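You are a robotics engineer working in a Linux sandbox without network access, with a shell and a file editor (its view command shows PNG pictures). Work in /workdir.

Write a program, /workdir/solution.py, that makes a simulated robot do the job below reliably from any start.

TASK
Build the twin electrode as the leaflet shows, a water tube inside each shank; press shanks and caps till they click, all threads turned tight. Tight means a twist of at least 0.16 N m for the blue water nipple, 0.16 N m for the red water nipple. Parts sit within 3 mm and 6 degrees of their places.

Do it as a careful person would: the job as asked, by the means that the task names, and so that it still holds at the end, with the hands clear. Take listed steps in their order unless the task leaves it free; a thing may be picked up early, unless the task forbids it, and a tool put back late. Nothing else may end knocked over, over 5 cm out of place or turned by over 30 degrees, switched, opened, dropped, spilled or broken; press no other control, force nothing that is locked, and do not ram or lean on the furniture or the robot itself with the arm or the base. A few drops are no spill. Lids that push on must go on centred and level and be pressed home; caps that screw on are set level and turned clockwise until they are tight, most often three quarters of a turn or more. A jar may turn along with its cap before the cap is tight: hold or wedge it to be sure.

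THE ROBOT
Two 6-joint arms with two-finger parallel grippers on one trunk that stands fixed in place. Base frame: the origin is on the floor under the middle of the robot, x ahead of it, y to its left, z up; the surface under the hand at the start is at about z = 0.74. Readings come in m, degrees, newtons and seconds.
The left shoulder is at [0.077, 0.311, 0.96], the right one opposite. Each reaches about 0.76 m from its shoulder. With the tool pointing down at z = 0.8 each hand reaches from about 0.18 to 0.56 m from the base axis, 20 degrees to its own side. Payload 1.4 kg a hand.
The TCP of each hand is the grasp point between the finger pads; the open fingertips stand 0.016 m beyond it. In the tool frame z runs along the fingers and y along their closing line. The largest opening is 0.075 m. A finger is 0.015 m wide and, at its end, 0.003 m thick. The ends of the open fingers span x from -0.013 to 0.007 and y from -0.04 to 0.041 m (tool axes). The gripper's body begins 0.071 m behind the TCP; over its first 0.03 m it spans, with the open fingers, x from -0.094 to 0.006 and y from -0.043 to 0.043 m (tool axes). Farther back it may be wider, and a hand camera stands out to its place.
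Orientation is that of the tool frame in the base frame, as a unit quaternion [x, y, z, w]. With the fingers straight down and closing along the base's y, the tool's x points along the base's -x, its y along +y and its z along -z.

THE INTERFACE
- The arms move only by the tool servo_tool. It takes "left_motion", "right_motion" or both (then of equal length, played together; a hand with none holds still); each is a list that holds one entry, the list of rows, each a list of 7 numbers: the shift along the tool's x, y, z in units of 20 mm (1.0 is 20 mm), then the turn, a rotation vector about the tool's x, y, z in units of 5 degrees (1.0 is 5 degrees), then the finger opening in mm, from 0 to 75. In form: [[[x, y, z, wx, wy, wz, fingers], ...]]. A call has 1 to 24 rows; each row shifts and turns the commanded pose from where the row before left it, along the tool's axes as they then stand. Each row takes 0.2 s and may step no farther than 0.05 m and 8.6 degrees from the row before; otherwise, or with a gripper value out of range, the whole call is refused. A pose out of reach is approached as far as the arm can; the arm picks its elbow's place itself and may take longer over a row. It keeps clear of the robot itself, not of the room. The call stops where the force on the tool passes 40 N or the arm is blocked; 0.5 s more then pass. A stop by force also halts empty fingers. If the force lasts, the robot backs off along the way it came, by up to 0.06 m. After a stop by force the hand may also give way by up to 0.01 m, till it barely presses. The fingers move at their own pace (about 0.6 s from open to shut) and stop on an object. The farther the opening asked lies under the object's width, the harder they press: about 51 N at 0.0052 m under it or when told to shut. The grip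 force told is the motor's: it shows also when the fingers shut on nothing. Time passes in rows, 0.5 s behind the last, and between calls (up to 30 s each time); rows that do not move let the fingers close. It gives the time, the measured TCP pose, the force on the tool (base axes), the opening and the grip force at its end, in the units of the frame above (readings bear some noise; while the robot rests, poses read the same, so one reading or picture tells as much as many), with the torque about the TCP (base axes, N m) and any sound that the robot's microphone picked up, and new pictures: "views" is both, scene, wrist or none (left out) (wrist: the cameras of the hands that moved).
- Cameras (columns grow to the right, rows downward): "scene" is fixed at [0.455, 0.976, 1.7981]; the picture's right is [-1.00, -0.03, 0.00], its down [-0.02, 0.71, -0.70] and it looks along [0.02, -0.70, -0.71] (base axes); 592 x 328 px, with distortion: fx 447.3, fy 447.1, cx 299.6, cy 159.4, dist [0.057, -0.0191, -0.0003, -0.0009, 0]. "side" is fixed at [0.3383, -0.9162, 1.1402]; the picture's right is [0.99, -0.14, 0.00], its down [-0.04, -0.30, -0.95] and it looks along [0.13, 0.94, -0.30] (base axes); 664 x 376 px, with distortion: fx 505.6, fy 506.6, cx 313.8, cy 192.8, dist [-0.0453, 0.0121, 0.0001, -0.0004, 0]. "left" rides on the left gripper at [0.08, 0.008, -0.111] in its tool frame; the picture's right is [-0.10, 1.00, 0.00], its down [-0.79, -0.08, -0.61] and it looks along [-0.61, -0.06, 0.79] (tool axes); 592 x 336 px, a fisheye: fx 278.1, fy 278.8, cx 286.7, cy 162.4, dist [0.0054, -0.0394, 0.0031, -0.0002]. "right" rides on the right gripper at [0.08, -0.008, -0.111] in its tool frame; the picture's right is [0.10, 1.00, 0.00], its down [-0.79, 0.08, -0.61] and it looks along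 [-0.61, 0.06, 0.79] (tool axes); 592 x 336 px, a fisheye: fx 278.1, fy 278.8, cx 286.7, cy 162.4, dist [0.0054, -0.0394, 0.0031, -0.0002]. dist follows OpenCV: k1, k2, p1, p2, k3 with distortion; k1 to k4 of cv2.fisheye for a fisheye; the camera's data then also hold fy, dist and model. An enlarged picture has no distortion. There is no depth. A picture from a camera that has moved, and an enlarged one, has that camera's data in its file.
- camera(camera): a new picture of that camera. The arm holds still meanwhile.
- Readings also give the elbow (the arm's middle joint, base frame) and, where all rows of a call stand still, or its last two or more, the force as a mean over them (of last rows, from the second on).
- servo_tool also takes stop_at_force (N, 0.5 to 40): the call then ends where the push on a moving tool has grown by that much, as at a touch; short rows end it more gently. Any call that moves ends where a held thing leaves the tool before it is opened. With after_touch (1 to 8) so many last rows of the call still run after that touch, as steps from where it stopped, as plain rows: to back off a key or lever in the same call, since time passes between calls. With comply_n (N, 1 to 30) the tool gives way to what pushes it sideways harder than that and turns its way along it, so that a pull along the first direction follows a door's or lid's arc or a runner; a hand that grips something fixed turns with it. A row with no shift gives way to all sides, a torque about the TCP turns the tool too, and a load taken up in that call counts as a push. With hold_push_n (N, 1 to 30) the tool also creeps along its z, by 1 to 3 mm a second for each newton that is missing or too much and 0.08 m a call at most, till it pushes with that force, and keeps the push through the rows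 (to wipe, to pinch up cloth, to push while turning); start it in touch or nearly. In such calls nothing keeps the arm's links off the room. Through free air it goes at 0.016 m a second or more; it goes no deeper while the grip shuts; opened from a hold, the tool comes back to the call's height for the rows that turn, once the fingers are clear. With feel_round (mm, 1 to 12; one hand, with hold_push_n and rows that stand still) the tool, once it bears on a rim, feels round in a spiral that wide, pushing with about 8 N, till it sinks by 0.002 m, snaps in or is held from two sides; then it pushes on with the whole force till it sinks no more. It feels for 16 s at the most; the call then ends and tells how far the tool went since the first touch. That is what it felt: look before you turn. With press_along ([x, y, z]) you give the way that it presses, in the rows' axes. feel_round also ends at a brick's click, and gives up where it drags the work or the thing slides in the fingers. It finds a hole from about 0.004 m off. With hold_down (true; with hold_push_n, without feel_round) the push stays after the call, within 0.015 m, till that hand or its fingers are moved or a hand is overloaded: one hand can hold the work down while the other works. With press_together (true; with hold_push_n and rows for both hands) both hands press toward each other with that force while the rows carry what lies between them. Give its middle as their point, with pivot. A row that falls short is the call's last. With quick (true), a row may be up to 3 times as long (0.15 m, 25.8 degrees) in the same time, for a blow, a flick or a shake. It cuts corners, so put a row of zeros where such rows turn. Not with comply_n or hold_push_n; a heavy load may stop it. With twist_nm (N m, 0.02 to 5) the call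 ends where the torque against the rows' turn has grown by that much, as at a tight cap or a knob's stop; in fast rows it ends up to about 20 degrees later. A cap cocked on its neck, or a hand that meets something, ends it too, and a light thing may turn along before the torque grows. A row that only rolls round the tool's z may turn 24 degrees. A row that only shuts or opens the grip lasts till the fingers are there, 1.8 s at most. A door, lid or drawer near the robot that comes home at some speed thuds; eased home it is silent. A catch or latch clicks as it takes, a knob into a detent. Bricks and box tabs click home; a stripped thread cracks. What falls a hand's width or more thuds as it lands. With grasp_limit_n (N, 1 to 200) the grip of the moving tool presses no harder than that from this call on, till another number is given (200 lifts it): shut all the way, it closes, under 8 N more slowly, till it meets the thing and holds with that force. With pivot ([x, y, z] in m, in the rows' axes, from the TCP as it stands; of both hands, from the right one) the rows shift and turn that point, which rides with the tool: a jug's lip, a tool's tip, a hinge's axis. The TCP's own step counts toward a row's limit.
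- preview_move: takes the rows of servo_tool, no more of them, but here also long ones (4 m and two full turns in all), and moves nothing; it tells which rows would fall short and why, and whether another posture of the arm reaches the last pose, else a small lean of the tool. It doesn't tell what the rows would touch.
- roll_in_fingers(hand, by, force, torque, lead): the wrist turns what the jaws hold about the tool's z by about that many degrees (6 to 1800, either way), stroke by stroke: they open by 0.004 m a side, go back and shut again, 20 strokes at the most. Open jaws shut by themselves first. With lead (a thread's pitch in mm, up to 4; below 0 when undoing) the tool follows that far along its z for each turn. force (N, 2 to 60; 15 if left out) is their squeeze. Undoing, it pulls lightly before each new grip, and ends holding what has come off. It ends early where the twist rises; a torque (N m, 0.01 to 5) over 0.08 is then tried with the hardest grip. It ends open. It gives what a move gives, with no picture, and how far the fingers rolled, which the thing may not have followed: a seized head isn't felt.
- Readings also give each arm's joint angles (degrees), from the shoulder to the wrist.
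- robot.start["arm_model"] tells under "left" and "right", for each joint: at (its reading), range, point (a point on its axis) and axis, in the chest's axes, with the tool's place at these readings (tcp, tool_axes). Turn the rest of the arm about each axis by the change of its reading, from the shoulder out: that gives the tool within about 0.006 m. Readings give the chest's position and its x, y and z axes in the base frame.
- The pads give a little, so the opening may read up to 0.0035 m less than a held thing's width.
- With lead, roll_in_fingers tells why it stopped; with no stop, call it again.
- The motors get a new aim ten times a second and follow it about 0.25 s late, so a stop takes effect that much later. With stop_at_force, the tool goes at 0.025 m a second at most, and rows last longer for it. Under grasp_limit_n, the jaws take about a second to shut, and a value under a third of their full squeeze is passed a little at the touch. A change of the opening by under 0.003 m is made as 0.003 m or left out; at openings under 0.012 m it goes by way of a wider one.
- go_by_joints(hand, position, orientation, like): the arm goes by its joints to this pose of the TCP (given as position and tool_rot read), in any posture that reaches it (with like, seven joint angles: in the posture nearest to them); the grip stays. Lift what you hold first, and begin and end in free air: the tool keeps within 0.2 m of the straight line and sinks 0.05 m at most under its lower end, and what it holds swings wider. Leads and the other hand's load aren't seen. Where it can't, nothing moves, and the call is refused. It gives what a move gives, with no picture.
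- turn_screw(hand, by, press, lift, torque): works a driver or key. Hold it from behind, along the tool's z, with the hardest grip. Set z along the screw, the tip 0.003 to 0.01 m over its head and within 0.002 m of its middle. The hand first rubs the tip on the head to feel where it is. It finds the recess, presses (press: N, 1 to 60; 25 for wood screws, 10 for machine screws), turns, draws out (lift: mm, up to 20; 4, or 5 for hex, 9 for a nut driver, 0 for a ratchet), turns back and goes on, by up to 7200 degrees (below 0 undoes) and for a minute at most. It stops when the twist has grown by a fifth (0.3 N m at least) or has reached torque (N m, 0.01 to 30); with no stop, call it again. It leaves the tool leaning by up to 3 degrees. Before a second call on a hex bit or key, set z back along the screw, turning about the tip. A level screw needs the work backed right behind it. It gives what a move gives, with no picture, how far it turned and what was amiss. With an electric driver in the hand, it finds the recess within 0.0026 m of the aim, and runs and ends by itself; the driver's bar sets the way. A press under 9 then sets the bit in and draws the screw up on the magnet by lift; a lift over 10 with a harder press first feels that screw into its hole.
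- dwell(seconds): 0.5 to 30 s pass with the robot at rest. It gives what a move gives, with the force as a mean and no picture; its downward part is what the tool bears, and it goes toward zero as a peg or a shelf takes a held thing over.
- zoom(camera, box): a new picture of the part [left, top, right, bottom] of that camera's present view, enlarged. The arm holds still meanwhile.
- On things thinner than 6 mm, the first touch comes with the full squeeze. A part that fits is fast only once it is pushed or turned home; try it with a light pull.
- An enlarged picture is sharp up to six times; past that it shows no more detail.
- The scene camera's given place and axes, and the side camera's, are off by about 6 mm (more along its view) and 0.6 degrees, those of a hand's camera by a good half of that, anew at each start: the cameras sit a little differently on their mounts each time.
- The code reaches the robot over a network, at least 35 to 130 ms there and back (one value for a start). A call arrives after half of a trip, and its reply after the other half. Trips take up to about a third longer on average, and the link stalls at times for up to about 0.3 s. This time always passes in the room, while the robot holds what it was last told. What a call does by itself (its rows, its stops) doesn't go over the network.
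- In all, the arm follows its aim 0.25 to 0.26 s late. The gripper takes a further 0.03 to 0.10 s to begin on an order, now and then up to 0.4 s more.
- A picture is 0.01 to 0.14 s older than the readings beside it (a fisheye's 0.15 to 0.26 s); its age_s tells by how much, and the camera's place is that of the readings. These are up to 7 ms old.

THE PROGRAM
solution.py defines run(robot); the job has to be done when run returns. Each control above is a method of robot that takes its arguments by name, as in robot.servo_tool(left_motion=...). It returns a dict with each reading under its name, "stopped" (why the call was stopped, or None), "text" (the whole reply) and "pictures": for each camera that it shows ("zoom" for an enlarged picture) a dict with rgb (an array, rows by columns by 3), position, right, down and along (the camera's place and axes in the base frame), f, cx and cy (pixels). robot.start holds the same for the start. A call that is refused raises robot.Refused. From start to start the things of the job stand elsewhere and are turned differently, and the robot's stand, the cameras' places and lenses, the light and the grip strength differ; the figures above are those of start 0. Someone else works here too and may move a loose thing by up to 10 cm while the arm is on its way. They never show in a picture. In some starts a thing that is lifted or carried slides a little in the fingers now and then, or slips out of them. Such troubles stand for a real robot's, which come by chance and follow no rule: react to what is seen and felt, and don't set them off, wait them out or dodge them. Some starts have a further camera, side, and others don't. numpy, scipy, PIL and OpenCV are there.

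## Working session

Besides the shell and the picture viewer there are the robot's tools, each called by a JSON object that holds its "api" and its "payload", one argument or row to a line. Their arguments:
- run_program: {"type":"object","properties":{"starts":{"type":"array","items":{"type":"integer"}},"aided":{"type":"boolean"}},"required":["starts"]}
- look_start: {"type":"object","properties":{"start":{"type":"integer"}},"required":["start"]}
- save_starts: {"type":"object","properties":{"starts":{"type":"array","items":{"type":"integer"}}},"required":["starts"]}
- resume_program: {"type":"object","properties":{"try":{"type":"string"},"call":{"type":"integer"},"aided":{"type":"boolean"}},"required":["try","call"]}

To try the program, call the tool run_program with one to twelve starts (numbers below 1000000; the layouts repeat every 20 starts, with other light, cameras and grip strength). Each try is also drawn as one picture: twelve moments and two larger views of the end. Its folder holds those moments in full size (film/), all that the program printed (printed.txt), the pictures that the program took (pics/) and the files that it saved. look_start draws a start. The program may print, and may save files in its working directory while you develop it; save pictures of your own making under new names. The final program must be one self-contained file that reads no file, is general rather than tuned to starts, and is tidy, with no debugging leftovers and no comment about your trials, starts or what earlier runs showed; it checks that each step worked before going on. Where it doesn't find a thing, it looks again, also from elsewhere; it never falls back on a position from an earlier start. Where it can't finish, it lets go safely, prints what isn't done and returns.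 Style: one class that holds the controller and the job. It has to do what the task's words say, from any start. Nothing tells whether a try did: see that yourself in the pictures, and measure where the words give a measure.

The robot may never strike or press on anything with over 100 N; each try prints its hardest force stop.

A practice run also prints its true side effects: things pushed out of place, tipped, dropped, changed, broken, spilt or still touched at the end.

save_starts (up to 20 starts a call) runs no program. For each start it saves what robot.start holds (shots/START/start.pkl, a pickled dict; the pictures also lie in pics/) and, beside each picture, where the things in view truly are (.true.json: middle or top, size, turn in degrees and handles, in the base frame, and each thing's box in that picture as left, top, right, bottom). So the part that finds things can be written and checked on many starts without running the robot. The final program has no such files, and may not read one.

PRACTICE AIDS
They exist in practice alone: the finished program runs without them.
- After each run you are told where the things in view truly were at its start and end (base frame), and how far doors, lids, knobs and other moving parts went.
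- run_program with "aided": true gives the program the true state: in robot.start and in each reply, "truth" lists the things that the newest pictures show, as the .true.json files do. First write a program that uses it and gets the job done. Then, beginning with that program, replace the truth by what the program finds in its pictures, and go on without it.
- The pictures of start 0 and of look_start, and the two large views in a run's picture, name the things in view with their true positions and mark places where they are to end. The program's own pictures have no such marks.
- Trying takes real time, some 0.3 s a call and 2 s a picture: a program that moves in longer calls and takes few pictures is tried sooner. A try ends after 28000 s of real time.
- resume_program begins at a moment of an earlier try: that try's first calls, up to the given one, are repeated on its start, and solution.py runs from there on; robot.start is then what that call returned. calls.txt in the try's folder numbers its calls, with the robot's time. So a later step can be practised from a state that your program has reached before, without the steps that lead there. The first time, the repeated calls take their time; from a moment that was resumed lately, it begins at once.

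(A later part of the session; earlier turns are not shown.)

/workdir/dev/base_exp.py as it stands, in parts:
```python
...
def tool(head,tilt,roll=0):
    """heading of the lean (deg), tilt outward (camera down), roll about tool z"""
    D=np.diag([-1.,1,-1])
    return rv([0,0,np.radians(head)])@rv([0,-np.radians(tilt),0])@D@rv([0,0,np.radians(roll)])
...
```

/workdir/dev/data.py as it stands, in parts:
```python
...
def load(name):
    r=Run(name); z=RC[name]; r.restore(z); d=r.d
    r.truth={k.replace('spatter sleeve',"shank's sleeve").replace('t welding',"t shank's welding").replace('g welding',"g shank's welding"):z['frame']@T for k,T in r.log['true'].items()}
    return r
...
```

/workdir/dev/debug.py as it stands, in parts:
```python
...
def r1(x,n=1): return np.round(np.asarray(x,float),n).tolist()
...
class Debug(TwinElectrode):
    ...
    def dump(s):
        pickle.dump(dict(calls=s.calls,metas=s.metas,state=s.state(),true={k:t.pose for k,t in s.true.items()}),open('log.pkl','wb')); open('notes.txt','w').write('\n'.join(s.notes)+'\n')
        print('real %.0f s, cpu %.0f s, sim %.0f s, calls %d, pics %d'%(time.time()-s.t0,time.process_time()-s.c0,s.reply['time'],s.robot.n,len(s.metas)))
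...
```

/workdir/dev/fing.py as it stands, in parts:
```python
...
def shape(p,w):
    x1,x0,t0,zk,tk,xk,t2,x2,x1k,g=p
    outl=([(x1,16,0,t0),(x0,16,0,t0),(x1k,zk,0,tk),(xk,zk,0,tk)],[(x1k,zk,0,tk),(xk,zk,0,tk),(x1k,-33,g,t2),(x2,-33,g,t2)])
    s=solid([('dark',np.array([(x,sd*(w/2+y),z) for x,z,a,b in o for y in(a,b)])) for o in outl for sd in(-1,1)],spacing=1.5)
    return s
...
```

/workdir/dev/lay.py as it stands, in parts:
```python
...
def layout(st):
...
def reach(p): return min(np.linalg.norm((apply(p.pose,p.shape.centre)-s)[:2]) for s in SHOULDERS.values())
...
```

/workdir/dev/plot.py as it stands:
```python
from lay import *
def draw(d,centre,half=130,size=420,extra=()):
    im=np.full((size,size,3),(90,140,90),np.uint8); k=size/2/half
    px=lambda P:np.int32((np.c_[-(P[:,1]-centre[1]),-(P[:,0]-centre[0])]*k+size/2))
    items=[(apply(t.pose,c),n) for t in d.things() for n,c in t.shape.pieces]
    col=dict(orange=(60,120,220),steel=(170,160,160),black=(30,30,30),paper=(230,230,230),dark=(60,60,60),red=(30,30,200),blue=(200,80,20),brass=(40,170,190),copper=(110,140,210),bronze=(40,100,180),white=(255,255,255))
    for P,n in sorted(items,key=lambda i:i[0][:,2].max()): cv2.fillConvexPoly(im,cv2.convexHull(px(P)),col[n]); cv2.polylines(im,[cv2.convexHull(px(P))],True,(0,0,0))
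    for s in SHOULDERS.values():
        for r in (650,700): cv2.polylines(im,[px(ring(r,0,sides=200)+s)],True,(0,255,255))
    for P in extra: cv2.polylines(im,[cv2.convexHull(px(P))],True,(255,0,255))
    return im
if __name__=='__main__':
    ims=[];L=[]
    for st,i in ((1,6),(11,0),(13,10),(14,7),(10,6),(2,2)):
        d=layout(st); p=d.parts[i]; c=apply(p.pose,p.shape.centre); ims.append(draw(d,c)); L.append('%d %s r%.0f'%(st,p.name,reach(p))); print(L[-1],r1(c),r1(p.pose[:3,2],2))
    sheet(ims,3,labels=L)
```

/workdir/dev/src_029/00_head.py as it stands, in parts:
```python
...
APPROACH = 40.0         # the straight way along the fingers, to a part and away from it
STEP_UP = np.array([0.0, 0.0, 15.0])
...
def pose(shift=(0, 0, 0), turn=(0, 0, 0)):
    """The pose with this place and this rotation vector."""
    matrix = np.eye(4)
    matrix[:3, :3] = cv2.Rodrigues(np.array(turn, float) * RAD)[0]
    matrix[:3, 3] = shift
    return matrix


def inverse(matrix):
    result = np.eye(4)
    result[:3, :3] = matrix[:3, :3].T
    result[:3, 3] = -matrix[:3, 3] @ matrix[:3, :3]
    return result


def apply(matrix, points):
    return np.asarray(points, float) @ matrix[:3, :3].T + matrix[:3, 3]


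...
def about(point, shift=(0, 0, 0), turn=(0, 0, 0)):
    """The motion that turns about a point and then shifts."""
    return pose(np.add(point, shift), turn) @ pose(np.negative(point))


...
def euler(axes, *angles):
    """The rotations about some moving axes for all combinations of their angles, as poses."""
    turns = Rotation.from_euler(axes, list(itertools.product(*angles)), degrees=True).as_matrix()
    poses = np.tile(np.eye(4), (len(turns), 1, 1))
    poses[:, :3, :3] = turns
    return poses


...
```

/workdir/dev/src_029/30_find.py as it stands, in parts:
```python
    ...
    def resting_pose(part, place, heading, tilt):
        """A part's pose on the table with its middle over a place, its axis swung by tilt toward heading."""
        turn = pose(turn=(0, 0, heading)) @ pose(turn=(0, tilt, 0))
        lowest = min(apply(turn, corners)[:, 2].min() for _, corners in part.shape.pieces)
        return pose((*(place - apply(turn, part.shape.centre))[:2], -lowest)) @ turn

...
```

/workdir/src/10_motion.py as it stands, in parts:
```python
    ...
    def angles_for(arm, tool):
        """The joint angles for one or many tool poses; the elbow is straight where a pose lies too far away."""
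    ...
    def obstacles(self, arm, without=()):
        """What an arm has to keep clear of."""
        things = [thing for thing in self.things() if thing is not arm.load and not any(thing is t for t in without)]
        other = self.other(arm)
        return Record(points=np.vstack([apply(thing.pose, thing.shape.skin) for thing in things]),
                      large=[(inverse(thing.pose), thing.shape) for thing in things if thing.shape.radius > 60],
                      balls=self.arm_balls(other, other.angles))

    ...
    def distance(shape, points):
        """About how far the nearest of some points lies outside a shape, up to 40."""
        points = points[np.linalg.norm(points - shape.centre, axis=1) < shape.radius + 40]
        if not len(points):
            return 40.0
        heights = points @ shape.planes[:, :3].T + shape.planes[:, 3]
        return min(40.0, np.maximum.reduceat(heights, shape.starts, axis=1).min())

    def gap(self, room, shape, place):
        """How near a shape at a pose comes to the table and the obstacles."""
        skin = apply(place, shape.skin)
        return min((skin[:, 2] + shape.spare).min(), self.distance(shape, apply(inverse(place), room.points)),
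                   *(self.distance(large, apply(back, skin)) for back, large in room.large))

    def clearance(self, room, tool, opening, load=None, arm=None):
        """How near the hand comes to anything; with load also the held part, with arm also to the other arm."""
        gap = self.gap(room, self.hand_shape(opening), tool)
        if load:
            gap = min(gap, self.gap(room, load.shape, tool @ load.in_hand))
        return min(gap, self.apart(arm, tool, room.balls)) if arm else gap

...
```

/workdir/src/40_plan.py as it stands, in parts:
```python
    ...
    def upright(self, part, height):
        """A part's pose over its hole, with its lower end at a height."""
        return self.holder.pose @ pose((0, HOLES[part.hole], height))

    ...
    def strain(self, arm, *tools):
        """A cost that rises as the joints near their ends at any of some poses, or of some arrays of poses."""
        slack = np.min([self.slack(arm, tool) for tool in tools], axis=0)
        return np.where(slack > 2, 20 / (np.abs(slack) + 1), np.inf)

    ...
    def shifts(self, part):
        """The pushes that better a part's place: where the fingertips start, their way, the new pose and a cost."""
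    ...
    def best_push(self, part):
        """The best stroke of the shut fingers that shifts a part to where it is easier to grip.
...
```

View /workdir/dev/t.png

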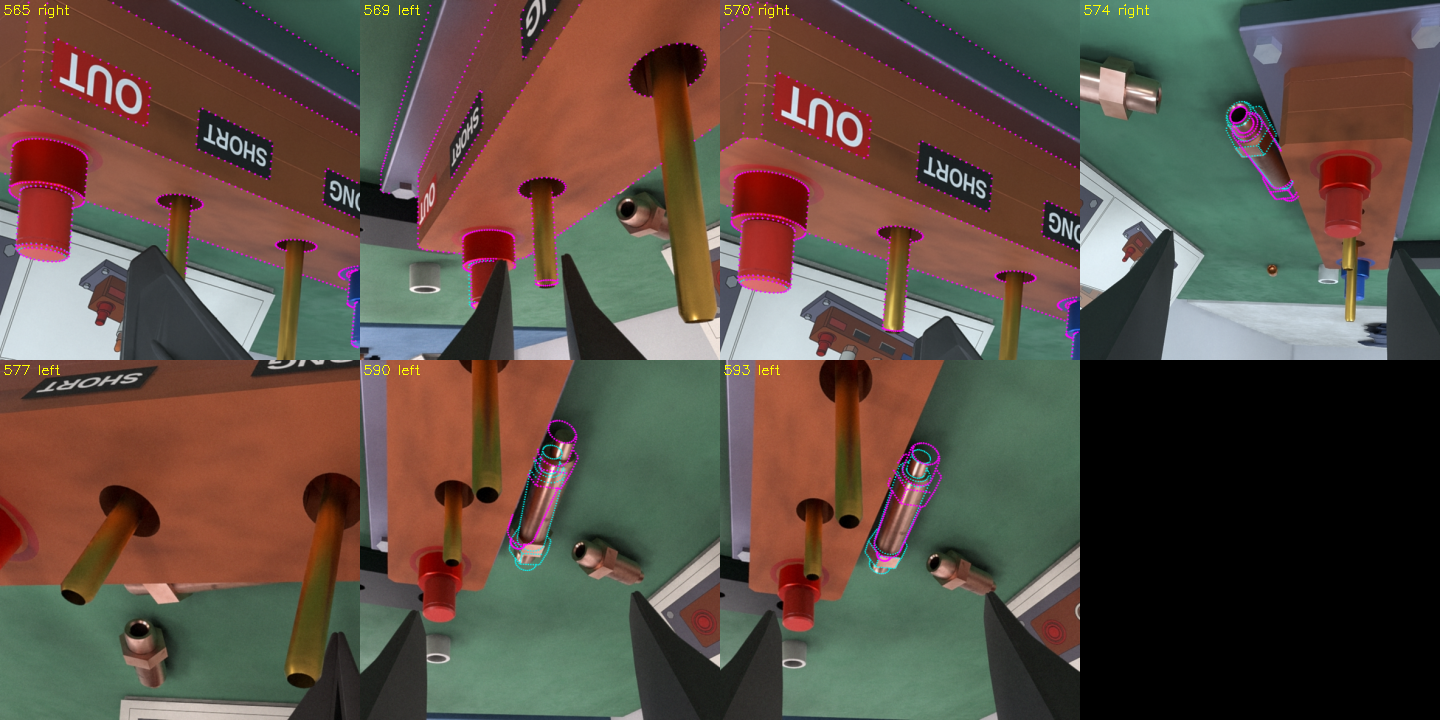

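```bash
cd /workdir/dev; cat lay2.py; echo ------; cat push.py | head -60
```

```text
from lay import *
def plan(st):
    d=layout(st); out=[]; t0=time.time()
    for p in d.parts:
        h=d.plan(p); txt=show(d,p,h)
        if h.total<99 and h.stage is None:
            ih=inverse(h.tool)@p.pose; t=time.time(); b=d.setting(h.arm,p,ih,True); txt+='/%.0f(%.0fs)'%(b.watcher.cost,time.time()-t)
        out.append(txt); p.pose=d.upright(p,p.seat); p.state='home'
    return '%2d %s  %.0fs'%(st,' '.join(out),time.time()-t0)
if __name__=='__main__':
    import multiprocessing as mp
    for l in mp.Pool(2).imap(plan,[int(a) for a in sys.argv[1:]] or range(20)): print(l,flush=True)
------
from plot import *
ims=[];L=[]
for st,i in [tuple(map(int,a.split(':'))) for a in sys.argv[1:]]:
    d=layout(st); p=d.parts[i]; c=apply(p.pose,p.shape.centre)
    for q in d.parts[:i]: q.pose=d.upright(q,q.seat); q.state='home'
    for k in range(4):
        t0=time.time(); h=d.plan(p); print(st,p.name,'r%.0f'%reach(p),'plan',h.total,'%.0fs'%(time.time()-t0))
        if h.total<math.inf: break
        try: u=d.best_push(p)
        except RuntimeError as e: print(e); break
        print('  push',u.arm.name,r1(u.total),r1(u.cost),'way',r1(u.way,0),'tip',r1(apply(u.tool,(0,0,16))),'z',r1(u.tool[:3,2],2),'x',r1(u.tool[:3,0],2),r1(d.angles_for(u.arm,u.tool),0),'%.0fs'%(time.time()-t0))
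        ims.append(draw(d,c,extra=[apply(u.tool,q) for _,q in d.hand_shape(0).pieces]+[apply(u.place,p.shape.skin)])); L.append('%d %d'%(st,k)); p.pose=u.place
sheet(ims,3,labels=L)
```

```bash
cd /workdir/dev; cat lay.py plot.py; cat > t6.py <<'E'
from lay import *
def plan(st):
    d=layout(st); t0=time.time(); early=[]; late=[]
    for p in d.parts:
        h=d.plan(p); early.append('%5s'%('-' if h.total==math.inf else '%.0f%s'%(h.total,'' if h.direct else 'r')))
    for p in d.parts:
        h=d.plan(p); late.append('%5s'%('-' if h.total==math.inf else '%.0f%s'%(h.total,'' if h.direct else 'r'))); p.pose=d.upright(p,p.seat); p.state='home'
    return '%2d early %s\n   late  %s %.0fs'%(st,''.join(early),''.join(late),time.time()-t0)
if __name__=='__main__':
    import multiprocessing as mp
    for l in mp.Pool(2).imap(plan,[int(a) for a in sys.argv[1:]] or range(20)): print(l,flush=True)
E
OMP_NUM_THREADS=1 timeout 570 python3 t6.py
```

```text
from off import *
import json
HP=pickle.load(open('/workdir/dev/holders.pkl','rb'))
LEAF=pickle.load(open('/workdir/dev/leaflets.pkl','rb')) if os.path.exists('/workdir/dev/leaflets.pkl') else {}
def layout(st):
    d=fake(st)
    for f in glob.glob(f'/workdir/shots/{st}/pics/*.true.json'):
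        j=json.load(open(f)); d.take_truth(j if isinstance(j,list) else j.get('things'))
    d.use_truth(); c=HP[st][0]*1000
    d.holder.pose=pose((370,443,0),(0,0,45)) if st==2 else pose((525,50 if st==11 else round(c[1]/50)*50,0))
    pic=d.robot.start['pictures']['scene']; lens=d.cameras['scene'].lens
    K=np.array([[lens['f'],0,lens['cx']],[0,lens['fy'],lens['cy']],[0,0,1.]])
    rgb=cv2.undistort(pic['rgb'],K,np.array(lens['dist'],float))
    v=d.view_of('scene',{**pic,'rgb':rgb}); d.find_leaflet(v)
    for a in d.arms.values(): a.angles=d.angles_for(a,d.rest_pose(a)); a.pose=d.rest_pose(a)
    return d
def reach(p): return min(np.linalg.norm((apply(p.pose,p.shape.centre)-s)[:2]) for s in SHOULDERS.values())
def chain(d,p):
    out=''
    if p.pose is None: return '?'
    for _ in range(7):
        h=d.plan(p)
        if h.total==math.inf:
            try: u=d.best_push(p)
            except RuntimeError: return out+'NONE(r%.0f)'%reach(p)
            out+='PUSH(r%.0f):%.0f>'%(reach(p),u.total); p.pose=u.place; continue
        if h.direct:
            st=d.setting(h.arm,p,inverse(h.tool)@p.pose,True)
            return out+'%s%d:%.0f/%s'%(h.arm.name[0],h.tilt,h.total,'w%.0f'%st.watcher.cost if st.cost<math.inf else 'X')
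        out+='S%s%.0f:%.0f>'%(h.arm.name[0],h.tilt,h.total)
        ih=d.squared(h.tool,p); p.tilts,p.fallen=p.tilts+p.fallen,()
        t=d.better_place(h.arm,p,ih,{})
        if t is None: return out+'NOPLACE'
        T=t@ih; tilt=min((0,90,93),key=lambda a:abs(a-math.degrees(math.acos(T[2,2])))+100*(a not in p.tilts))
        p.pose=d.resting_pose(p,apply(T,p.shape.centre),bearing(T[:3,2]),tilt); p.moves+=1
    return out+'LOOP'
def plan(st):
    d=layout(st); out=[]; t0=time.time()
    for p in d.parts:
        txt=chain(d,p)
        if p.kind=='nipple':
            p.pose=d.upright(p,p.rest); a,t=d.stroke_for(p); txt+='(%s%d@%.0f)'%(a.name[0],len(t),math.degrees(math.acos(-t[0][2,2])))
        if p.kind in('dust cap','shank','cap'):
            p.pose=d.upright(p,p.rest); h=d.best_regrip(p); txt+='[%s%d]'%(h.arm.name[0],h.tilt) if h.total<math.inf else '[NOREGRIP]'
        out.append(txt); p.pose=d.upright(p,p.seat); p.state='home'
    return '%2d %s  %s %.0fs'%(st,' '.join(out),'' if d.leaflet.pose is not None else 'NOLEAF',time.time()-t0)
if __name__=='__main__':
    import multiprocessing as mp
    for l in mp.Pool(2).imap(plan,[int(a) for a in sys.argv[1:]] or range(20)): print(l,flush=True)
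from lay import *
def draw(d,centre,half=130,size=420,extra=()):
    im=np.full((size,size,3),(90,140,90),np.uint8); k=size/2/half
    px=lambda P:np.int32((np.c_[-(P[:,1]-centre[1]),-(P[:,0]-centre[0])]*k+size/2))
    items=[(apply(t.pose,c),n) for t in d.things() for n,c in t.shape.pieces]
    col=dict(orange=(60,120,220),steel=(170,160,160),black=(30,30,30),paper=(230,230,230),dark=(60,60,60),red=(30,30,200),blue=(200,80,20),brass=(40,170,190),copper=(110,140,210),bronze=(40,100,180),white=(255,255,255))
    for P,n in sorted(items,key=lambda i:i[0][:,2].max()): cv2.fillConvexPoly(im,cv2.convexHull(px(P)),col[n]); cv2.polylines(im,[cv2.convexHull(px(P))],True,(0,0,0))
    for s in SHOULDERS.values():
        for r in (650,700): cv2.polylines(im,[px(ring(r,0,sides=200)+s)],True,(0,255,255))
    for P in extra: cv2.polylines(im,[cv2.convexHull(px(P))],True,(255,0,255))
    return im
if __name__=='__main__':
    ims=[];L=[]
    for st,i in ((1,6),(11,0),(13,10),(14,7),(10,6),(2,2)):
        d=layout(st); p=d.parts[i]; c=apply(p.pose,p.shape.centre); ims.append(draw(d,c)); L.append('%d %s r%.0f'%(st,p.name,reach(p))); print(L[-1],r1(c),r1(p.pose[:3,2],2))
    sheet(ims,3,labels=L)
 0 early     6    7    3    4    3    3    7   4r    3    3    8    7
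   late      6    7    4    5    3    3    8   4r    4    4    9    8 9s
 1 early     6    6    3    4    3    4    -   8r    3    3   5r   10
   late      6    6    4    5    3    4    -   8r    3    4   5r   11 17s
 2 early     7   12    4    3    3    3   7r   4r    3    3    5    7
   late      7   12    5    4    3    3   7r   4r    4    4    6    8 15s
 3 early    2r    5    3    3    3    4   3r    5    4    4   3r   4r
   late     2r    5    4    5    3    4   3r    5    4    5   3r   4r 12s
 4 early    3r    6    4    4    3    4   5r    5    3    3   7r    5
   late     3r    6    6    5    3    4   5r    6    4    4   7r    7 12s
 5 early     7   7r    4    4    3    4   5r   3r    3    3   10   6r
   late      7   7r    5    4    3    4   13   3r    4    4   11   6r 13s
 6 early    2r    6    4    3    3    4   3r   3r   6r    3    5    8
   late     2r    6    5    5    3    4    7   3r   6r    4    6    8 8s
 7 early     5   6r    3    4    3    4  10r    7    3    3    8   5r
   late      5   6r    4    5    3    4  10r    7    4    4    8   5r 11s
 8 early    4r    6    3    3    3    4   7r   6r    3    4    5    7
   late     4r    6    4    4    3    4   6r   7r    4    4    6    8 12s
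 9 early     6    7    3    3    3    4    6   10    3    3   4r   4r
   late      6    7    4    5    3    4    7    9    4    4   4r   10 11s
10 early     5   11    4    4    3    4    5    7    3    3   6r    5
   late      5   11    5    5    3    4    5    7    4    4   6r    6 15s
11 early    6r   12    4    3    3    4    6   12    3    3    6    4
   late     6r   12    5    5    3    4    6   12    4    4    7    6 13s
12 early     6    5    4    4    3    4    6  10r    3    3   3r    4
   late      6    5    5    5    3    4    6  13r    4    4    7    5 13s
13 early     5    7    7    3    3    4    5   3r    3    3    -   8r
   late      5    7    8    4    3    4    5   3r    4    4    -   8r 16s
14 early    2r    6    4    3    3    4    5   7r    3    3    8    6
   late     2r    6    5    4    3    4    5   7r    4    4    8    7 9s
15 early    2r    8    4    4    3    4   3r   6r    4    3    8    5
   late     2r    8    5    5    3    4   4r   5r    4    4    9    6 8s
16 early    2r    6    3    3    3    4    8   7r    3    3    8    5
   late     2r    6    4    5    3    4    8   7r    4    4    9    5 9s
17 early     6   5r    4    4    3    4   3r    4    3    4    9    7
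   late      6   5r    5    5    3    4   3r    5    4    4   10    8 11s
18 early    5r    8    3    3    3    4    8   3r    3    3   3r    7
   late     5r    8    4    4    3    4    8   3r    4    4   3r    8 11s
19 early    2r    9    3    4    3    4   10   3r    3    3    9   4r
   late     2r    9    4    5    3    4   11    9    4    4   10   4r 7s
```

```bash
cd /workdir/dev; cat > t7.py <<'E'
from plot import *
import multiprocessing as mp
def trial(a):
    st,i,early,seed=a; rng=np.random.default_rng(seed); d=layout(st); p=d.parts[i]; t0=time.time()
    if not early:
        for q in d.parts[:i]: q.pose=d.upright(q,q.seat); q.state='home'
    c=apply(p.pose,p.shape.centre); p.pose=about(c,(*rng.normal(0,2,2),0),(0,0,rng.normal(0,2)))@p.pose; out=''
    for k in range(6):
        h=d.plan(p)
        if h.total<math.inf: out+=' HOLD %s %.0f'%(h.arm.name,h.total); break
        try: u=d.best_push(p)
        except RuntimeError as e: out+=' DEAD'; break
        out+=' push %s %s %.0f;'%(u.arm.name[0],r1(u.way[:2],0),u.total)
        c=apply(u.place,p.shape.centre); p.pose=about(c,np.r_[rng.normal(0,3,2),0]-u.way*rng.uniform(0,.4),(0,0,rng.normal(0,5)))@u.place
    return '%s %s %s %.0fs'%(a,out,r1(apply(p.pose,p.shape.centre)[:2],0),time.time()-t0)
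if __name__=='__main__':
    for l in mp.Pool(2).imap(trial,[(1,6,e,s) for e in (1,0) for s in range(6)]+[(13,10,0,s) for s in range(6)]): print(l,flush=True)
E
OMP_NUM_THREADS=1 timeout 570 python3 t7.py
```

```text
(1, 6, 1, 0)  push l [-0.0, -53.0] 3; HOLD right 11 [586.0, 36.0] 28s
(1, 6, 1, 1)  push l [-0.0, -53.0] 3; HOLD right 15 [582.0, 32.0] 30s
(1, 6, 1, 2)  push l [-0.0, -53.0] 3; DEAD [578.0, 38.0] 62s
(1, 6, 1, 3)  push l [-0.0, -53.0] 2; HOLD right 12 [588.0, 21.0] 21s
(1, 6, 1, 4)  push l [-0.0, -53.0] 4; HOLD left 13 [588.0, 21.0] 47s
(1, 6, 1, 5)  push l [-0.0, -53.0] 4; HOLD right 12 [585.0, 27.0] 26s
(1, 6, 0, 0)  push l [-0.0, -53.0] 4; HOLD right 11 [586.0, 36.0] 36s
(1, 6, 0, 1)  push l [-0.0, -53.0] 3; HOLD right 15 [582.0, 32.0] 35s
(1, 6, 0, 2)  push l [-0.0, -53.0] 4; DEAD [578.0, 38.0] 81s
(1, 6, 0, 3)  push l [-0.0, -53.0] 5; HOLD right 12 [588.0, 21.0] 35s
(1, 6, 0, 4)  push l [-0.0, -53.0] 4; HOLD left 13 [588.0, 21.0] 66s
(1, 6, 0, 5)  push l [-0.0, -53.0] 4; HOLD right 12 [585.0, 27.0] 42s
(13, 10, 0, 0)  push l [-51.0, 14.0] -5; HOLD left 11 [704.0, 49.0] 0s
(13, 10, 0, 1)  push l [-51.0, 14.0] -6; HOLD left 8 [690.0, 58.0] 0s
(13, 10, 0, 2)  push l [14.0, 51.0] 1; push l [-51.0, 14.0] -9; HOLD left 8 [701.0, 86.0] 1s
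(13, 10, 0, 3)  push l [14.0, 51.0] 3; push l [-14.0, 51.0] -2; HOLD left 12 [728.0, 111.0] 1s
(13, 10, 0, 4)  push l [-51.0, 14.0] -7; push l [-51.0, 14.0] -14; HOLD left 8 [661.0, 52.0] 1s
(13, 10, 0, 5)  push l [-51.0, 14.0] -7; HOLD left 8 [692.0, 54.0] 0s
```

```bash
cd /workdir/dev; cat > t8.py <<'E'
from plot import *
d=layout(1); p=d.parts[6]; early=int(sys.argv[1])
if not early:
    for q in d.parts[:6]: q.pose=d.upright(q,q.seat); q.state='home'
c=apply(p.pose,p.shape.centre); p.pose=pose((585-c[0],29-c[1],0))@p.pose
print(r1(apply(p.pose,(0,0,0))),r1(apply(p.pose,(0,0,p.length))))
turns = euler('ZYZ', range(0, 360, 12), 180 - np.array([-24, 0, 20, 35, 44, 50, 54, 58]), range(-75, 76, 25))
turns[:, :3, 3] = turns[:, :3, 2] * (-11, -11, -16) + np.outer(np.abs(turns[:, 2, :2]) @ (6, 3), (0, 0, 1))
rng=np.random.default_rng(0)
for start,way,place,cost in d.shifts(p):
    line=[]
    for arm in d.arms.values():
        before,after=d.obstacles(arm),d.obstacles(arm,[p]); best=(-9,0,0,0); n=0
        for level in (3,9,14.5):
            tools=pose(start+(0,0,level))@turns
            ok=np.flatnonzero(d.strain(arm, tools, pose(STEP_UP) @ tools @ pose((0, 0, -APPROACH)), pose(way) @ tools)<np.inf); n+=len(ok)
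            for k in rng.permutation(ok)[:60]:
                g=d.clearance(before,tools[k],0)
                if g>best[0]:
                    g2=min(d.clearance(after, pose(share * way) @ tools[k], 0) for share in (0.3, 0.6, 1))
                    if min(g,g2)>best[0]: best=(min(g,g2),g,level,math.degrees(math.acos(-tools[k][2,2])))
        line.append('%s n%d %s'%(arm.name[0],n,r1(best)))
    print(r1(start[:2],0),r1(way[:2],0),r1(cost),line)
cv2.imwrite('t.png',draw(d,np.array([585,40,0]),160,700))
E
OMP_NUM_THREADS=1 timeout 570 python3 t8.py 0
```

```text
[588.4, -19.9, 13.7] [581.6, 77.9, 10.3]
[561.0, 15.0] [46.0, 26.0] -11.3 ['l n941 [-9.0, 0.0, 0.0, 0.0]', 'r n648 [-6.9, -6.9, 14.5, 54.0]']
[582.0, 91.0] [-0.0, -53.0] -2.1 ['l n1059 [-1.3, -1.3, 3.0, 20.0]', 'r n609 [2.2, 2.2, 14.5, 54.0]']
[577.0, 91.0] [14.0, -51.0] -4.0 ['l n1018 [-5.2, -2.3, 9.0, 35.0]', 'r n635 [-3.9, -3.9, 14.5, 50.0]']
[572.0, 90.0] [27.0, -46.0] -5.4 ['l n990 [-5.6, -5.6, 9.0, 35.0]', 'r n651 [-7.5, -7.5, 9.0, 44.0]']
[567.0, 87.0] [37.0, -37.0] -6.5 ['l n965 [-7.3, -7.3, 14.5, 35.0]', 'r n633 [-8.1, -8.1, 14.5, 54.0]']
```

View /workdir/dev/t.png

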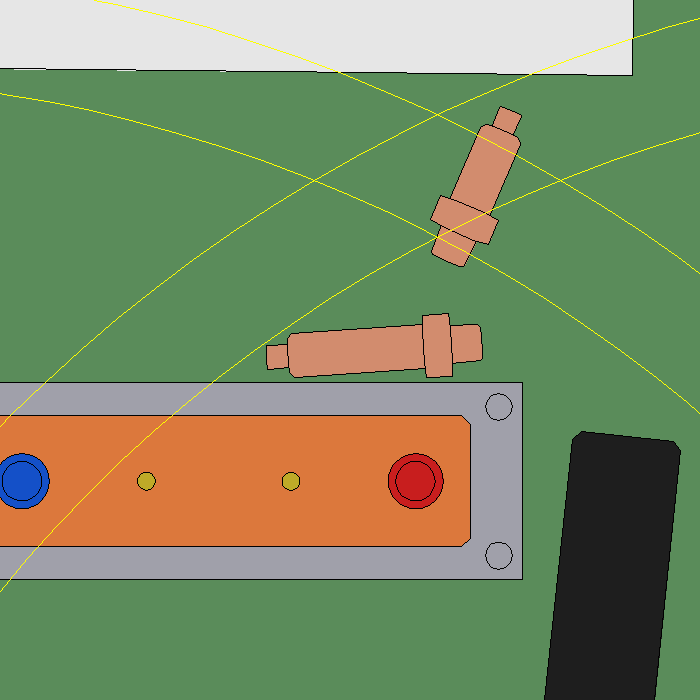

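```bash
cd /workdir/dev; cat > t8.py <<'E'
from plot import *
import multiprocessing as mp
from scipy.optimize import minimize
def job(a):
    early,y,kind=a
    d=layout(1); p=d.parts[6]
    if not early:
        for q in d.parts[:6]: q.pose=d.upright(q,q.seat); q.state='home'
    c=apply(p.pose,p.shape.centre); p.pose=pose((584-c[0],y-c[1],0))@p.pose
    rng=np.random.default_rng(0); out=[]
    turns = euler('ZYZ', range(0, 360, 6), 180 - np.arange(-40,60,5), range(-90, 91, 15))
    if kind=='end': point=apply(p.pose,(0,0,p.length+13))*(1,1,0)+(0,0,8); way=np.array([0,-53,0.])
    if kind=='end+3': point=apply(p.pose,(0,0,p.length+13))*(1,1,0)+(4,0,8); way=np.array([0,-53,0.])
    if kind=='nut': point=apply(p.pose,(0,0,-13))*(1,1,0)+(0,0,8); way=np.array([0,53,0.])
    if kind=='tipside': point=apply(p.pose,(0,0,p.length-6))*(1,1,0)+(-13,0,14); way=np.array([30,0,0.])
    if kind=='nutside': point=apply(p.pose,(0,0,6))*(1,1,0)+(-16,0,14); way=np.array([30,0,0.])
    if kind=='top': point=apply(p.pose,(0,0,50))*(1,1,0)+(0,0,25); way=np.array([30,-30,0.])
    turns[:, :3, 3] = turns[:, :3, 2] * (-11, -11, -16) + np.outer(np.abs(turns[:, 2, :2]) @ (6, 3), (0, 0, 1))
    for arm in d.arms.values():
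        before,after=d.obstacles(arm),d.obstacles(arm,[p]); best=(-9,)
        tools=pose(point)@turns
        ok=np.flatnonzero(d.strain(arm, tools, pose(STEP_UP) @ tools @ pose((0, 0, -APPROACH)), pose(way) @ tools)<np.inf)
        for k in rng.permutation(ok)[:2500]:
            g=d.clearance(after,tools[k],0)
            if g>best[0]:
                g2=min(d.clearance(after, pose(share * way) @ tools[k], 0) for share in (0.3, 0.6, 1))
                if min(g,g2)>best[0]: best=(min(g,g2),d.clearance(before,tools[k],0),*tools[k][:3,2]*10,*tools[k][:3,0]*10)
        out.append('%s n%d %s'%(arm.name[0],len(ok),r1(best)))
    return a,out
if __name__=='__main__':
    for l in mp.Pool(2).imap(job,[(e,y,k) for y in (63,29) for e in (1,0) for k in ('end','end+3','nut','tipside','nutside','top')]): print(*l,flush=True)
E
OMP_NUM_THREADS=1 timeout 570 python3 t8.py
```

```text
(1, 63, 'end') ['l n2366 [5.4, 4.0, -0.0, -5.7, -8.2, 2.6, 7.9, -5.5]', 'r n483 [-5.2, -5.2, 4.7, 5.3, -7.1, -7.8, -1.2, -6.1]']
(1, 63, 'end+3') ['l n2262 [7.9, 4.8, 0.5, -5.0, -8.7, 1.7, 8.6, -4.8]', 'r n450 [-2.1, -2.1, 3.8, 6.6, -6.4, -8.4, -0.4, -5.4]']
(1, 63, 'nut') ['l n1491 [9.1, 2.5, 2.9, -5.0, -8.2, -9.0, 1.5, -4.1]', 'r n977 [2.8, 4.4, 4.6, 3.4, -8.2, -8.7, -0.1, -5.0]']
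(1, 63, 'tipside') ['l n2264 [-1.2, -1.2, -0.0, -6.4, -7.7, 2.6, 7.4, -6.2]', 'r n460 [-9.0]']
(1, 63, 'nutside') ['l n1465 [-2.2, -2.2, 0.7, -6.4, -7.7, 4.3, 7.1, -5.6]', 'r n1116 [-1.0, -1.0, 2.4, 7.3, -6.4, -9.5, 3.1, -0.0]']
(1, 63, 'top') ['l n1350 [9.1, 3.3, 3.2, -5.6, -7.7, -8.8, 1.2, -4.5]', 'r n805 [6.4, 3.6, 2.0, 6.1, -7.7, 5.1, -7.3, -4.5]']
(0, 63, 'end') ['l n2366 [4.0, 4.1, 3.0, -1.7, -9.4, -9.5, -0.3, -3.0]', 'r n483 [-5.7, -5.0, 3.8, 6.6, -6.4, -8.4, -0.4, -5.4]']
(0, 63, 'end+3') ['l n2262 [6.2, 6.2, 3.3, -0.7, -9.4, -9.4, -0.6, -3.3]', 'r n450 [-7.2, -2.1, 3.8, 6.6, -6.4, -8.4, -0.4, -5.4]']
(0, 63, 'nut') ['l n1491 [7.1, 5.5, 4.0, -2.9, -8.7, -9.0, 0.4, -4.3]', 'r n977 [8.3, 6.1, 2.4, 7.3, -6.4, -9.2, -0.4, -3.8]']
(0, 63, 'tipside') ['l n2264 [-2.6, -2.6, 2.0, -6.1, -7.7, -9.4, 1.0, -3.2]', 'r n460 [-9.0]']
(0, 63, 'nutside') ['l n1465 [-2.7, -2.7, 2.6, -5.9, -7.7, -8.7, 2.1, -4.5]', 'r n1116 [-1.0, -1.0, 2.4, 7.3, -6.4, -9.5, 3.1, -0.0]']
(0, 63, 'top') ['l n1350 [6.7, 3.3, 4.6, -2.0, -8.7, -8.7, 1.0, -4.8]', 'r n805 [6.7, 3.6, 3.1, 7.0, -6.4, -6.8, -3.1, -6.6]']
(1, 29, 'end') ['l n1991 [5.5, 4.0, -0.0, -5.7, -8.2, 2.6, 7.9, -5.5]', 'r n766 [-1.7, -1.5, 3.5, 6.1, -7.1, -8.6, -0.8, -5.0]']
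(1, 29, 'end+3') ['l n1916 [7.1, 6.2, 2.0, -6.1, -7.7, -9.4, 1.0, -3.2]', 'r n721 [1.3, 1.4, 3.5, 6.1, -7.1, -8.6, -0.8, -5.0]']
(1, 29, 'nut') ['l n1164 [7.2, 1.8, 3.2, -5.6, -7.7, -8.8, 1.2, -4.5]', 'r n1278 [9.7, 5.2, 0.7, 7.0, -7.1, 1.9, -7.1, -6.8]']
(1, 29, 'tipside') ['l n1987 [-2.6, -2.6, 2.3, -5.2, -8.2, -9.6, 0.2, -2.9]', 'r n715 [-5.8, -5.8, 2.0, 6.1, -7.7, 5.1, -7.3, -4.5]']
(1, 29, 'nutside') ['l n1174 [-3.2, -3.2, 2.4, -7.3, -6.4, -9.2, 0.4, -3.8]', 'r n1415 [4.0, 1.1, 2.0, 6.1, -7.7, -7.1, 6.3, 3.2]']
(1, 29, 'top') ['l n1081 [7.6, 2.7, 2.3, -5.2, -8.2, 4.1, 8.2, -4.1]', 'r n1064 [9.6, 3.2, 0.8, 7.6, -6.4, 4.4, -6.1, -6.6]']
(0, 29, 'end') ['l n1991 [3.3, 3.5, 2.5, -3.4, -9.1, -9.7, -1.4, -2.1]', 'r n766 [-1.2, -3.0, 2.5, 7.8, -5.7, -9.1, -0.1, -4.1]']
(0, 29, 'end+3') ['l n1916 [3.8, 3.8, 4.0, -1.3, -9.1, -9.1, 0.2, -4.1]', 'r n721 [-1.4, -4.0, 2.5, 7.8, -5.7, -9.1, -0.1, -4.1]']
(0, 29, 'nut') ['l n1164 [4.4, 2.7, 3.8, -5.2, -7.7, -8.9, 0.2, -4.5]', 'r n1278 [9.8, 6.1, 2.4, 7.3, -6.4, -9.2, -0.4, -3.8]']
(0, 29, 'tipside') ['l n1987 [-3.4, -3.4, 1.3, -4.0, -9.1, 2.3, 9.0, -3.7]', 'r n715 [-6.9, -6.9, 3.1, 7.0, -6.4, -8.3, -1.3, -5.4]']
(0, 29, 'nutside') ['l n1174 [-3.2, -3.2, 8.0, 1.7, -5.7, -2.1, 9.8, -0.0]', 'r n1415 [4.0, 1.1, 2.0, 6.1, -7.7, -7.1, 6.3, 3.2]']
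(0, 29, 'top') ['l n1081 [7.4, 3.0, 3.8, -5.2, -7.7, -8.9, 0.2, -4.5]', 'r n1064 [9.5, 3.2, 3.1, 7.0, -6.4, -9.2, 0.6, -3.8]']
```

```bash
cd /workdir/dev; cat > t8.py <<'E'
from plot import *
d=layout(13); i=10; p=d.parts[i]; rng=np.random.default_rng(int(sys.argv[1]))
for q in d.parts[:i]: q.pose=d.upright(q,q.seat); q.state='home'
c=apply(p.pose,p.shape.centre); p.pose=about(c,(*rng.normal(0,2,2),0),(0,0,rng.normal(0,2)))@p.pose
print(r1(apply(p.pose,p.shape.centre)),reach(p),r1(p.pose[:3,2],2))
S_=list(d.shifts(p))
for s in S_:
    d.shifts=lambda part:[s]
    try: u=d.best_push(p); print(r1(s[0][:2],0),r1(s[1][:2],0),r1(s[3]),'total',r1(u.total),'cost',r1(u.cost),'tip',r1(apply(u.tool,(0,0,16))-STEP_UP),r1(u.tool[:3,2],2),r1(u.tool[:3,0],2),r1(d.angles_for(u.arm,u.tool),0))
    except RuntimeError: print(r1(s[0][:2],0),r1(s[1][:2],0),r1(s[3]),'none')
cv2.imwrite('t.png',draw(d,apply(p.pose,p.shape.centre),160,500))
E
OMP_NUM_THREADS=1 timeout 570 python3 t8.py 3; grep -h SHOVE -A8 ../runs/03[123]_start{133,153,173,193,213}/notes.txt 2>/dev/null | grep -E "SHOVE|identify|last" | cut -c1-130
```

```text
[732.1, 38.9, 8.0] 721.0222770364701 [0.16, 0.99, 0.0]
[726.0, 16.0] [14.0, 51.0] -5.9 total 3.0 cost -0.3 tip [728.8, 12.8, 9.8] [0.57, -0.63, -0.53] [0.63, 0.75, -0.22] [-21.0, 80.0, 45.0, -0.0, 23.0, 90.0]
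[732.0, 15.0] [0.0, 53.0] -11.8 none
[739.0, 14.0] [-14.0, 51.0] -17.0 total 4.2 cost 0.6 tip [742.8, 13.5, 12.8] [0.83, -0.18, -0.53] [-0.33, -0.92, -0.22] [-21.0, 84.0, 36.0, 2.0, -8.0, -80.0]
[745.0, 17.0] [-26.0, 46.0] -21.2 none
[750.0, 21.0] [-37.0, 37.0] -24.1 none
[753.0, 27.0] [-46.0, 26.0] -25.2 none
[753.0, 33.0] [-51.0, 14.0] -24.4 none
[753.0, 39.0] [-53.0, 0.0] -21.2 none
[753.0, 45.0] [-51.0, -14.0] -15.0 none
[751.0, 50.0] [-46.0, -26.0] -4.0 total 14.5 cost 11.7 tip [754.8, 47.6, 12.8] [0.69, -0.5, -0.53] [0.46, 0.86, -0.22] [-20.0, 83.0, 38.0, 2.0, 14.0, 84.0]
[849 t1583]   SHOVE left -9.1 [-51.0, 14.0, 0.0] [744.1, 43.8, 27.8] [0.69, -0.5, -0.53]
[852 t1589]   last look [0.83] [0.5, -4.2, -0.7, -3.7, -0.5, -0.0]
[864 t1614]   identify left [0.84, 0.17] [697.0, 52.0, 8.0] [0.24, 0.97, -0.0]
[867 t1618]   last look [0.81] [0.2, -0.7, 1.5, 2.9, 0.0, -0.0]
[883 t1657]   identify left [0.86, 0.24] [378.0, 19.0, 8.0] [0.47, 0.88, -0.0]
[868 t1582]   SHOVE left -9.4 [-51.0, 14.0, 0.0] [745.7, 42.8, 27.8] [0.69, -0.5, -0.53]
[871 t1588]   last look [0.82] [-0.1, -3.1, -2.9, -3.3, -0.2, -0.0]
[884 t1615]   identify left [0.9, 0.22] [698.0, 52.0, 8.0] [0.19, 0.98, -0.0]
[887 t1619]   last look [0.98] [-0.0, -1.8, 1.5, -4.0, -0.2, -0.0]
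[903 t1658]   identify left [0.71, 0.09] [373.0, 18.0, 8.0] [0.44, 0.9, -0.0]
[849 t1464]   SHOVE left -8.8 [-51.0, 14.0, 0.0] [745.4, 43.6, 27.8] [0.69, -0.5, -0.53]
[852 t1470]   last look [0.82] [0.5, -1.3, -0.3, -5.5, -0.3, 0.0]
[865 t1496]   identify left [0.95, 0.26] [697.0, 55.0, 8.0] [0.22, 0.98, -0.0]
[868 t1500]   last look [0.98] [-0.1, -1.4, 1.1, 4.3, 0.3, -0.0]
[885 t1541]   identify left [0.81, 0.18] [366.0, 25.0, 8.0] [0.5, 0.86, -0.0]
[839 t1410]   SHOVE left -9.1 [-51.0, 14.0, 0.0] [746.2, 42.4, 27.8] [0.69, -0.5, -0.53]
[842 t1415]   last look [0.88] [-0.0, -3.1, -2.4, -3.4, -0.2, -0.0]
[854 t1439]   identify left [0.93, 0.31] [692.0, 53.0, 8.0] [0.23, 0.97, -0.0]
[857 t1443]   last look [0.95] [-0.1, -1.5, 2.0, 3.2, 0.2, 0.0]
[872 t1480]   identify left [0.76, 0.16] [380.0, 16.0, 8.0] [0.54, 0.84, -0.0]
[853 t1528]   SHOVE left -8.8 [-51.0, 14.0, 0.0] [744.9, 43.7, 27.8] [0.69, -0.5, -0.53]
[856 t1534]   last look [0.84] [-0.2, -3.9, -3.1, -5.8, -0.2, -0.0]
[869 t1560]   identify left [0.91, 0.2] [694.0, 55.0, 8.0] [0.24, 0.97, -0.0]
[872 t1565]   last look [0.98] [0.1, -0.5, 1.1, 2.3, 0.2, -0.0]
[889 t1609]   identify left [0.93, 0.27] [374.0, 19.0, 8.0] [0.49, 0.87, -0.0]
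```

View /workdir/dev/t.png

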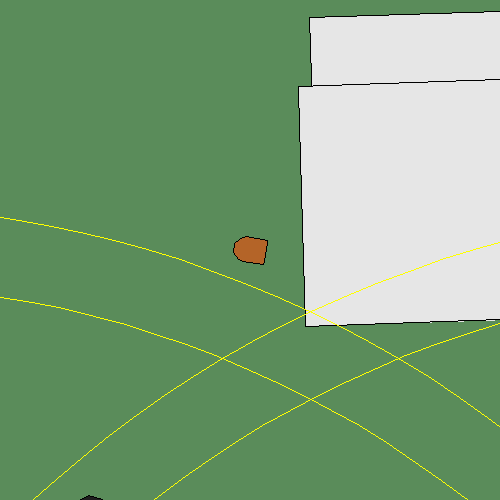

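```bash
cd /workdir/dev; cat > mc.py <<'E'
"""random awkward places: python3 mc.py make N | run"""
from plot import *
import multiprocessing as mp, copy
CACHE={}
def setup(st,i):
    if st not in CACHE: CACHE[st]=layout(st); d=CACHE[st]; d.first=[p.pose for p in d.parts]
    d=CACHE[st]
    for k,(q,T) in enumerate(zip(d.parts,d.first)): q.pose,q.state=(d.upright(q,q.seat),'home') if k<i else (T,'loose')
    return d,d.parts[i]
def make(seed):
    rng=np.random.default_rng(seed); st=int(rng.integers(20)); i=int(rng.choice([0,1,2,3,6,7,8,9,10,11])); d,p=setup(st,i)
    if any(q.pose is None for q in d.parts): return None
    room=d.obstacles(d.arms['left'],[p])
    while True:
        c=apply(d.holder.pose,(rng.uniform(-230,240),rng.uniform(-420,420),0)); p.pose=d.resting_pose(p,c,rng.uniform(0,360),p.tilts[0])
        if reach(p)<718 and min(d.distance(p.shape,apply(inverse(p.pose),room.points)),*[d.distance(l,apply(b@p.pose,p.shape.skin)) for b,l in room.large])>2 and d.gap(room,p.shape,pose((0,0,3))@p.pose)>1: break
    return seed,st,i,p.pose,d.plan(p).total
def trial(case):
    seed,st,i,T,_=case; rng=np.random.default_rng(seed); d,p=setup(st,i); p.pose=T; t0=time.time(); out=''; c0=apply(inverse(d.holder.pose)@T,p.shape.centre); r0=reach(p)
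    room=d.obstacles(d.arms['left'],[p])
    for k in range(6):
        h=d.plan(p)
        if h.total<math.inf: out+=' HOLD %.0f'%h.total; break
        try: u=d.best_push(p)
        except RuntimeError as e: out+=' DEAD'; break
        out+=' %s%s:%.0f'%(u.arm.name[0],np.int32(u.way[:2]),u.total)
        c=apply(u.place,p.shape.centre)
        for _ in range(20):
            p.pose=about(c,np.r_[rng.normal(0,3,2),0]-u.way*rng.uniform(0,.35),(0,0,rng.normal(0,5)))@u.place
            if d.gap(room,p.shape,pose((0,0,3))@p.pose)>0: break
        else: p.pose=u.place
    else: out+=' LOOP'
    return '%d L%d %s at %s r%.0f:%s %.0fs'%(seed,st,p.kind,np.int32(c0[:2]),r0,out,time.time()-t0)
if __name__=='__main__':
    pool=mp.Pool(2)
    if sys.argv[1]=='make':
        R=[r for r in pool.map(make,range(int(sys.argv[2]))) if r]; bad=[r for r in R if r[4]==math.inf]; print(len(R),len(bad),sum(14<r[4]<math.inf for r in R)); pickle.dump(bad,open('mc.pkl','wb'))
    else:
        C=pickle.load(open('mc.pkl','rb')); C=[c for c in C if str(c[0]) in sys.argv[2:] or not sys.argv[2:]]
        for l in pool.imap(trial,C): print(l,flush=True)
E
export OMP_NUM_THREADS=1; time timeout 570 python3 mc.py make 800
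```

```text
800 11 0
real	3m58.332s
user	7m28.070s
sys	0m2.790s
```

```bash
cd /workdir/dev; export OMP_NUM_THREADS=1; time timeout 570 python3 mc.py run
```

```text
5 L13 cap at [149  12] r651: r[-26 -45]:-16 HOLD 7 6s
105 L5 sleeve at [ 235 -338] r715: r[-26 -45]:1 HOLD 10 0s
179 L19 cap at [211 387] r702: l[-51  13]:-9 HOLD 5 0s
249 L14 cap at [232 366] r697: l[-53   0]:-12 HOLD 5 0s
255 L3 cap at [ 213 -241] r710: DEAD 0s
321 L7 sleeve at [196 -13] r713: l[-26 -45]:-0 r[-26  45]:-13 HOLD 6 2s
419 L15 cap at [137 -27] r663: r[-26  45]:-7 HOLD 9 7s
486 L7 cap at [ 236 -403] r703: r[-53   0]:-8 HOLD 8 0s
584 L6 cap at [ 231 -358] r699: r[-51 -13]:-10 HOLD 8 0s
616 L7 dust cap at [176 -33] r702: l[-26 -45]:-6 HOLD 8 1s
701 L1 cap at [218 245] r685: l[-53   0]:-8 HOLD 5 1s
real	0m13.998s
user	0m23.036s
sys	0m0.826s
```

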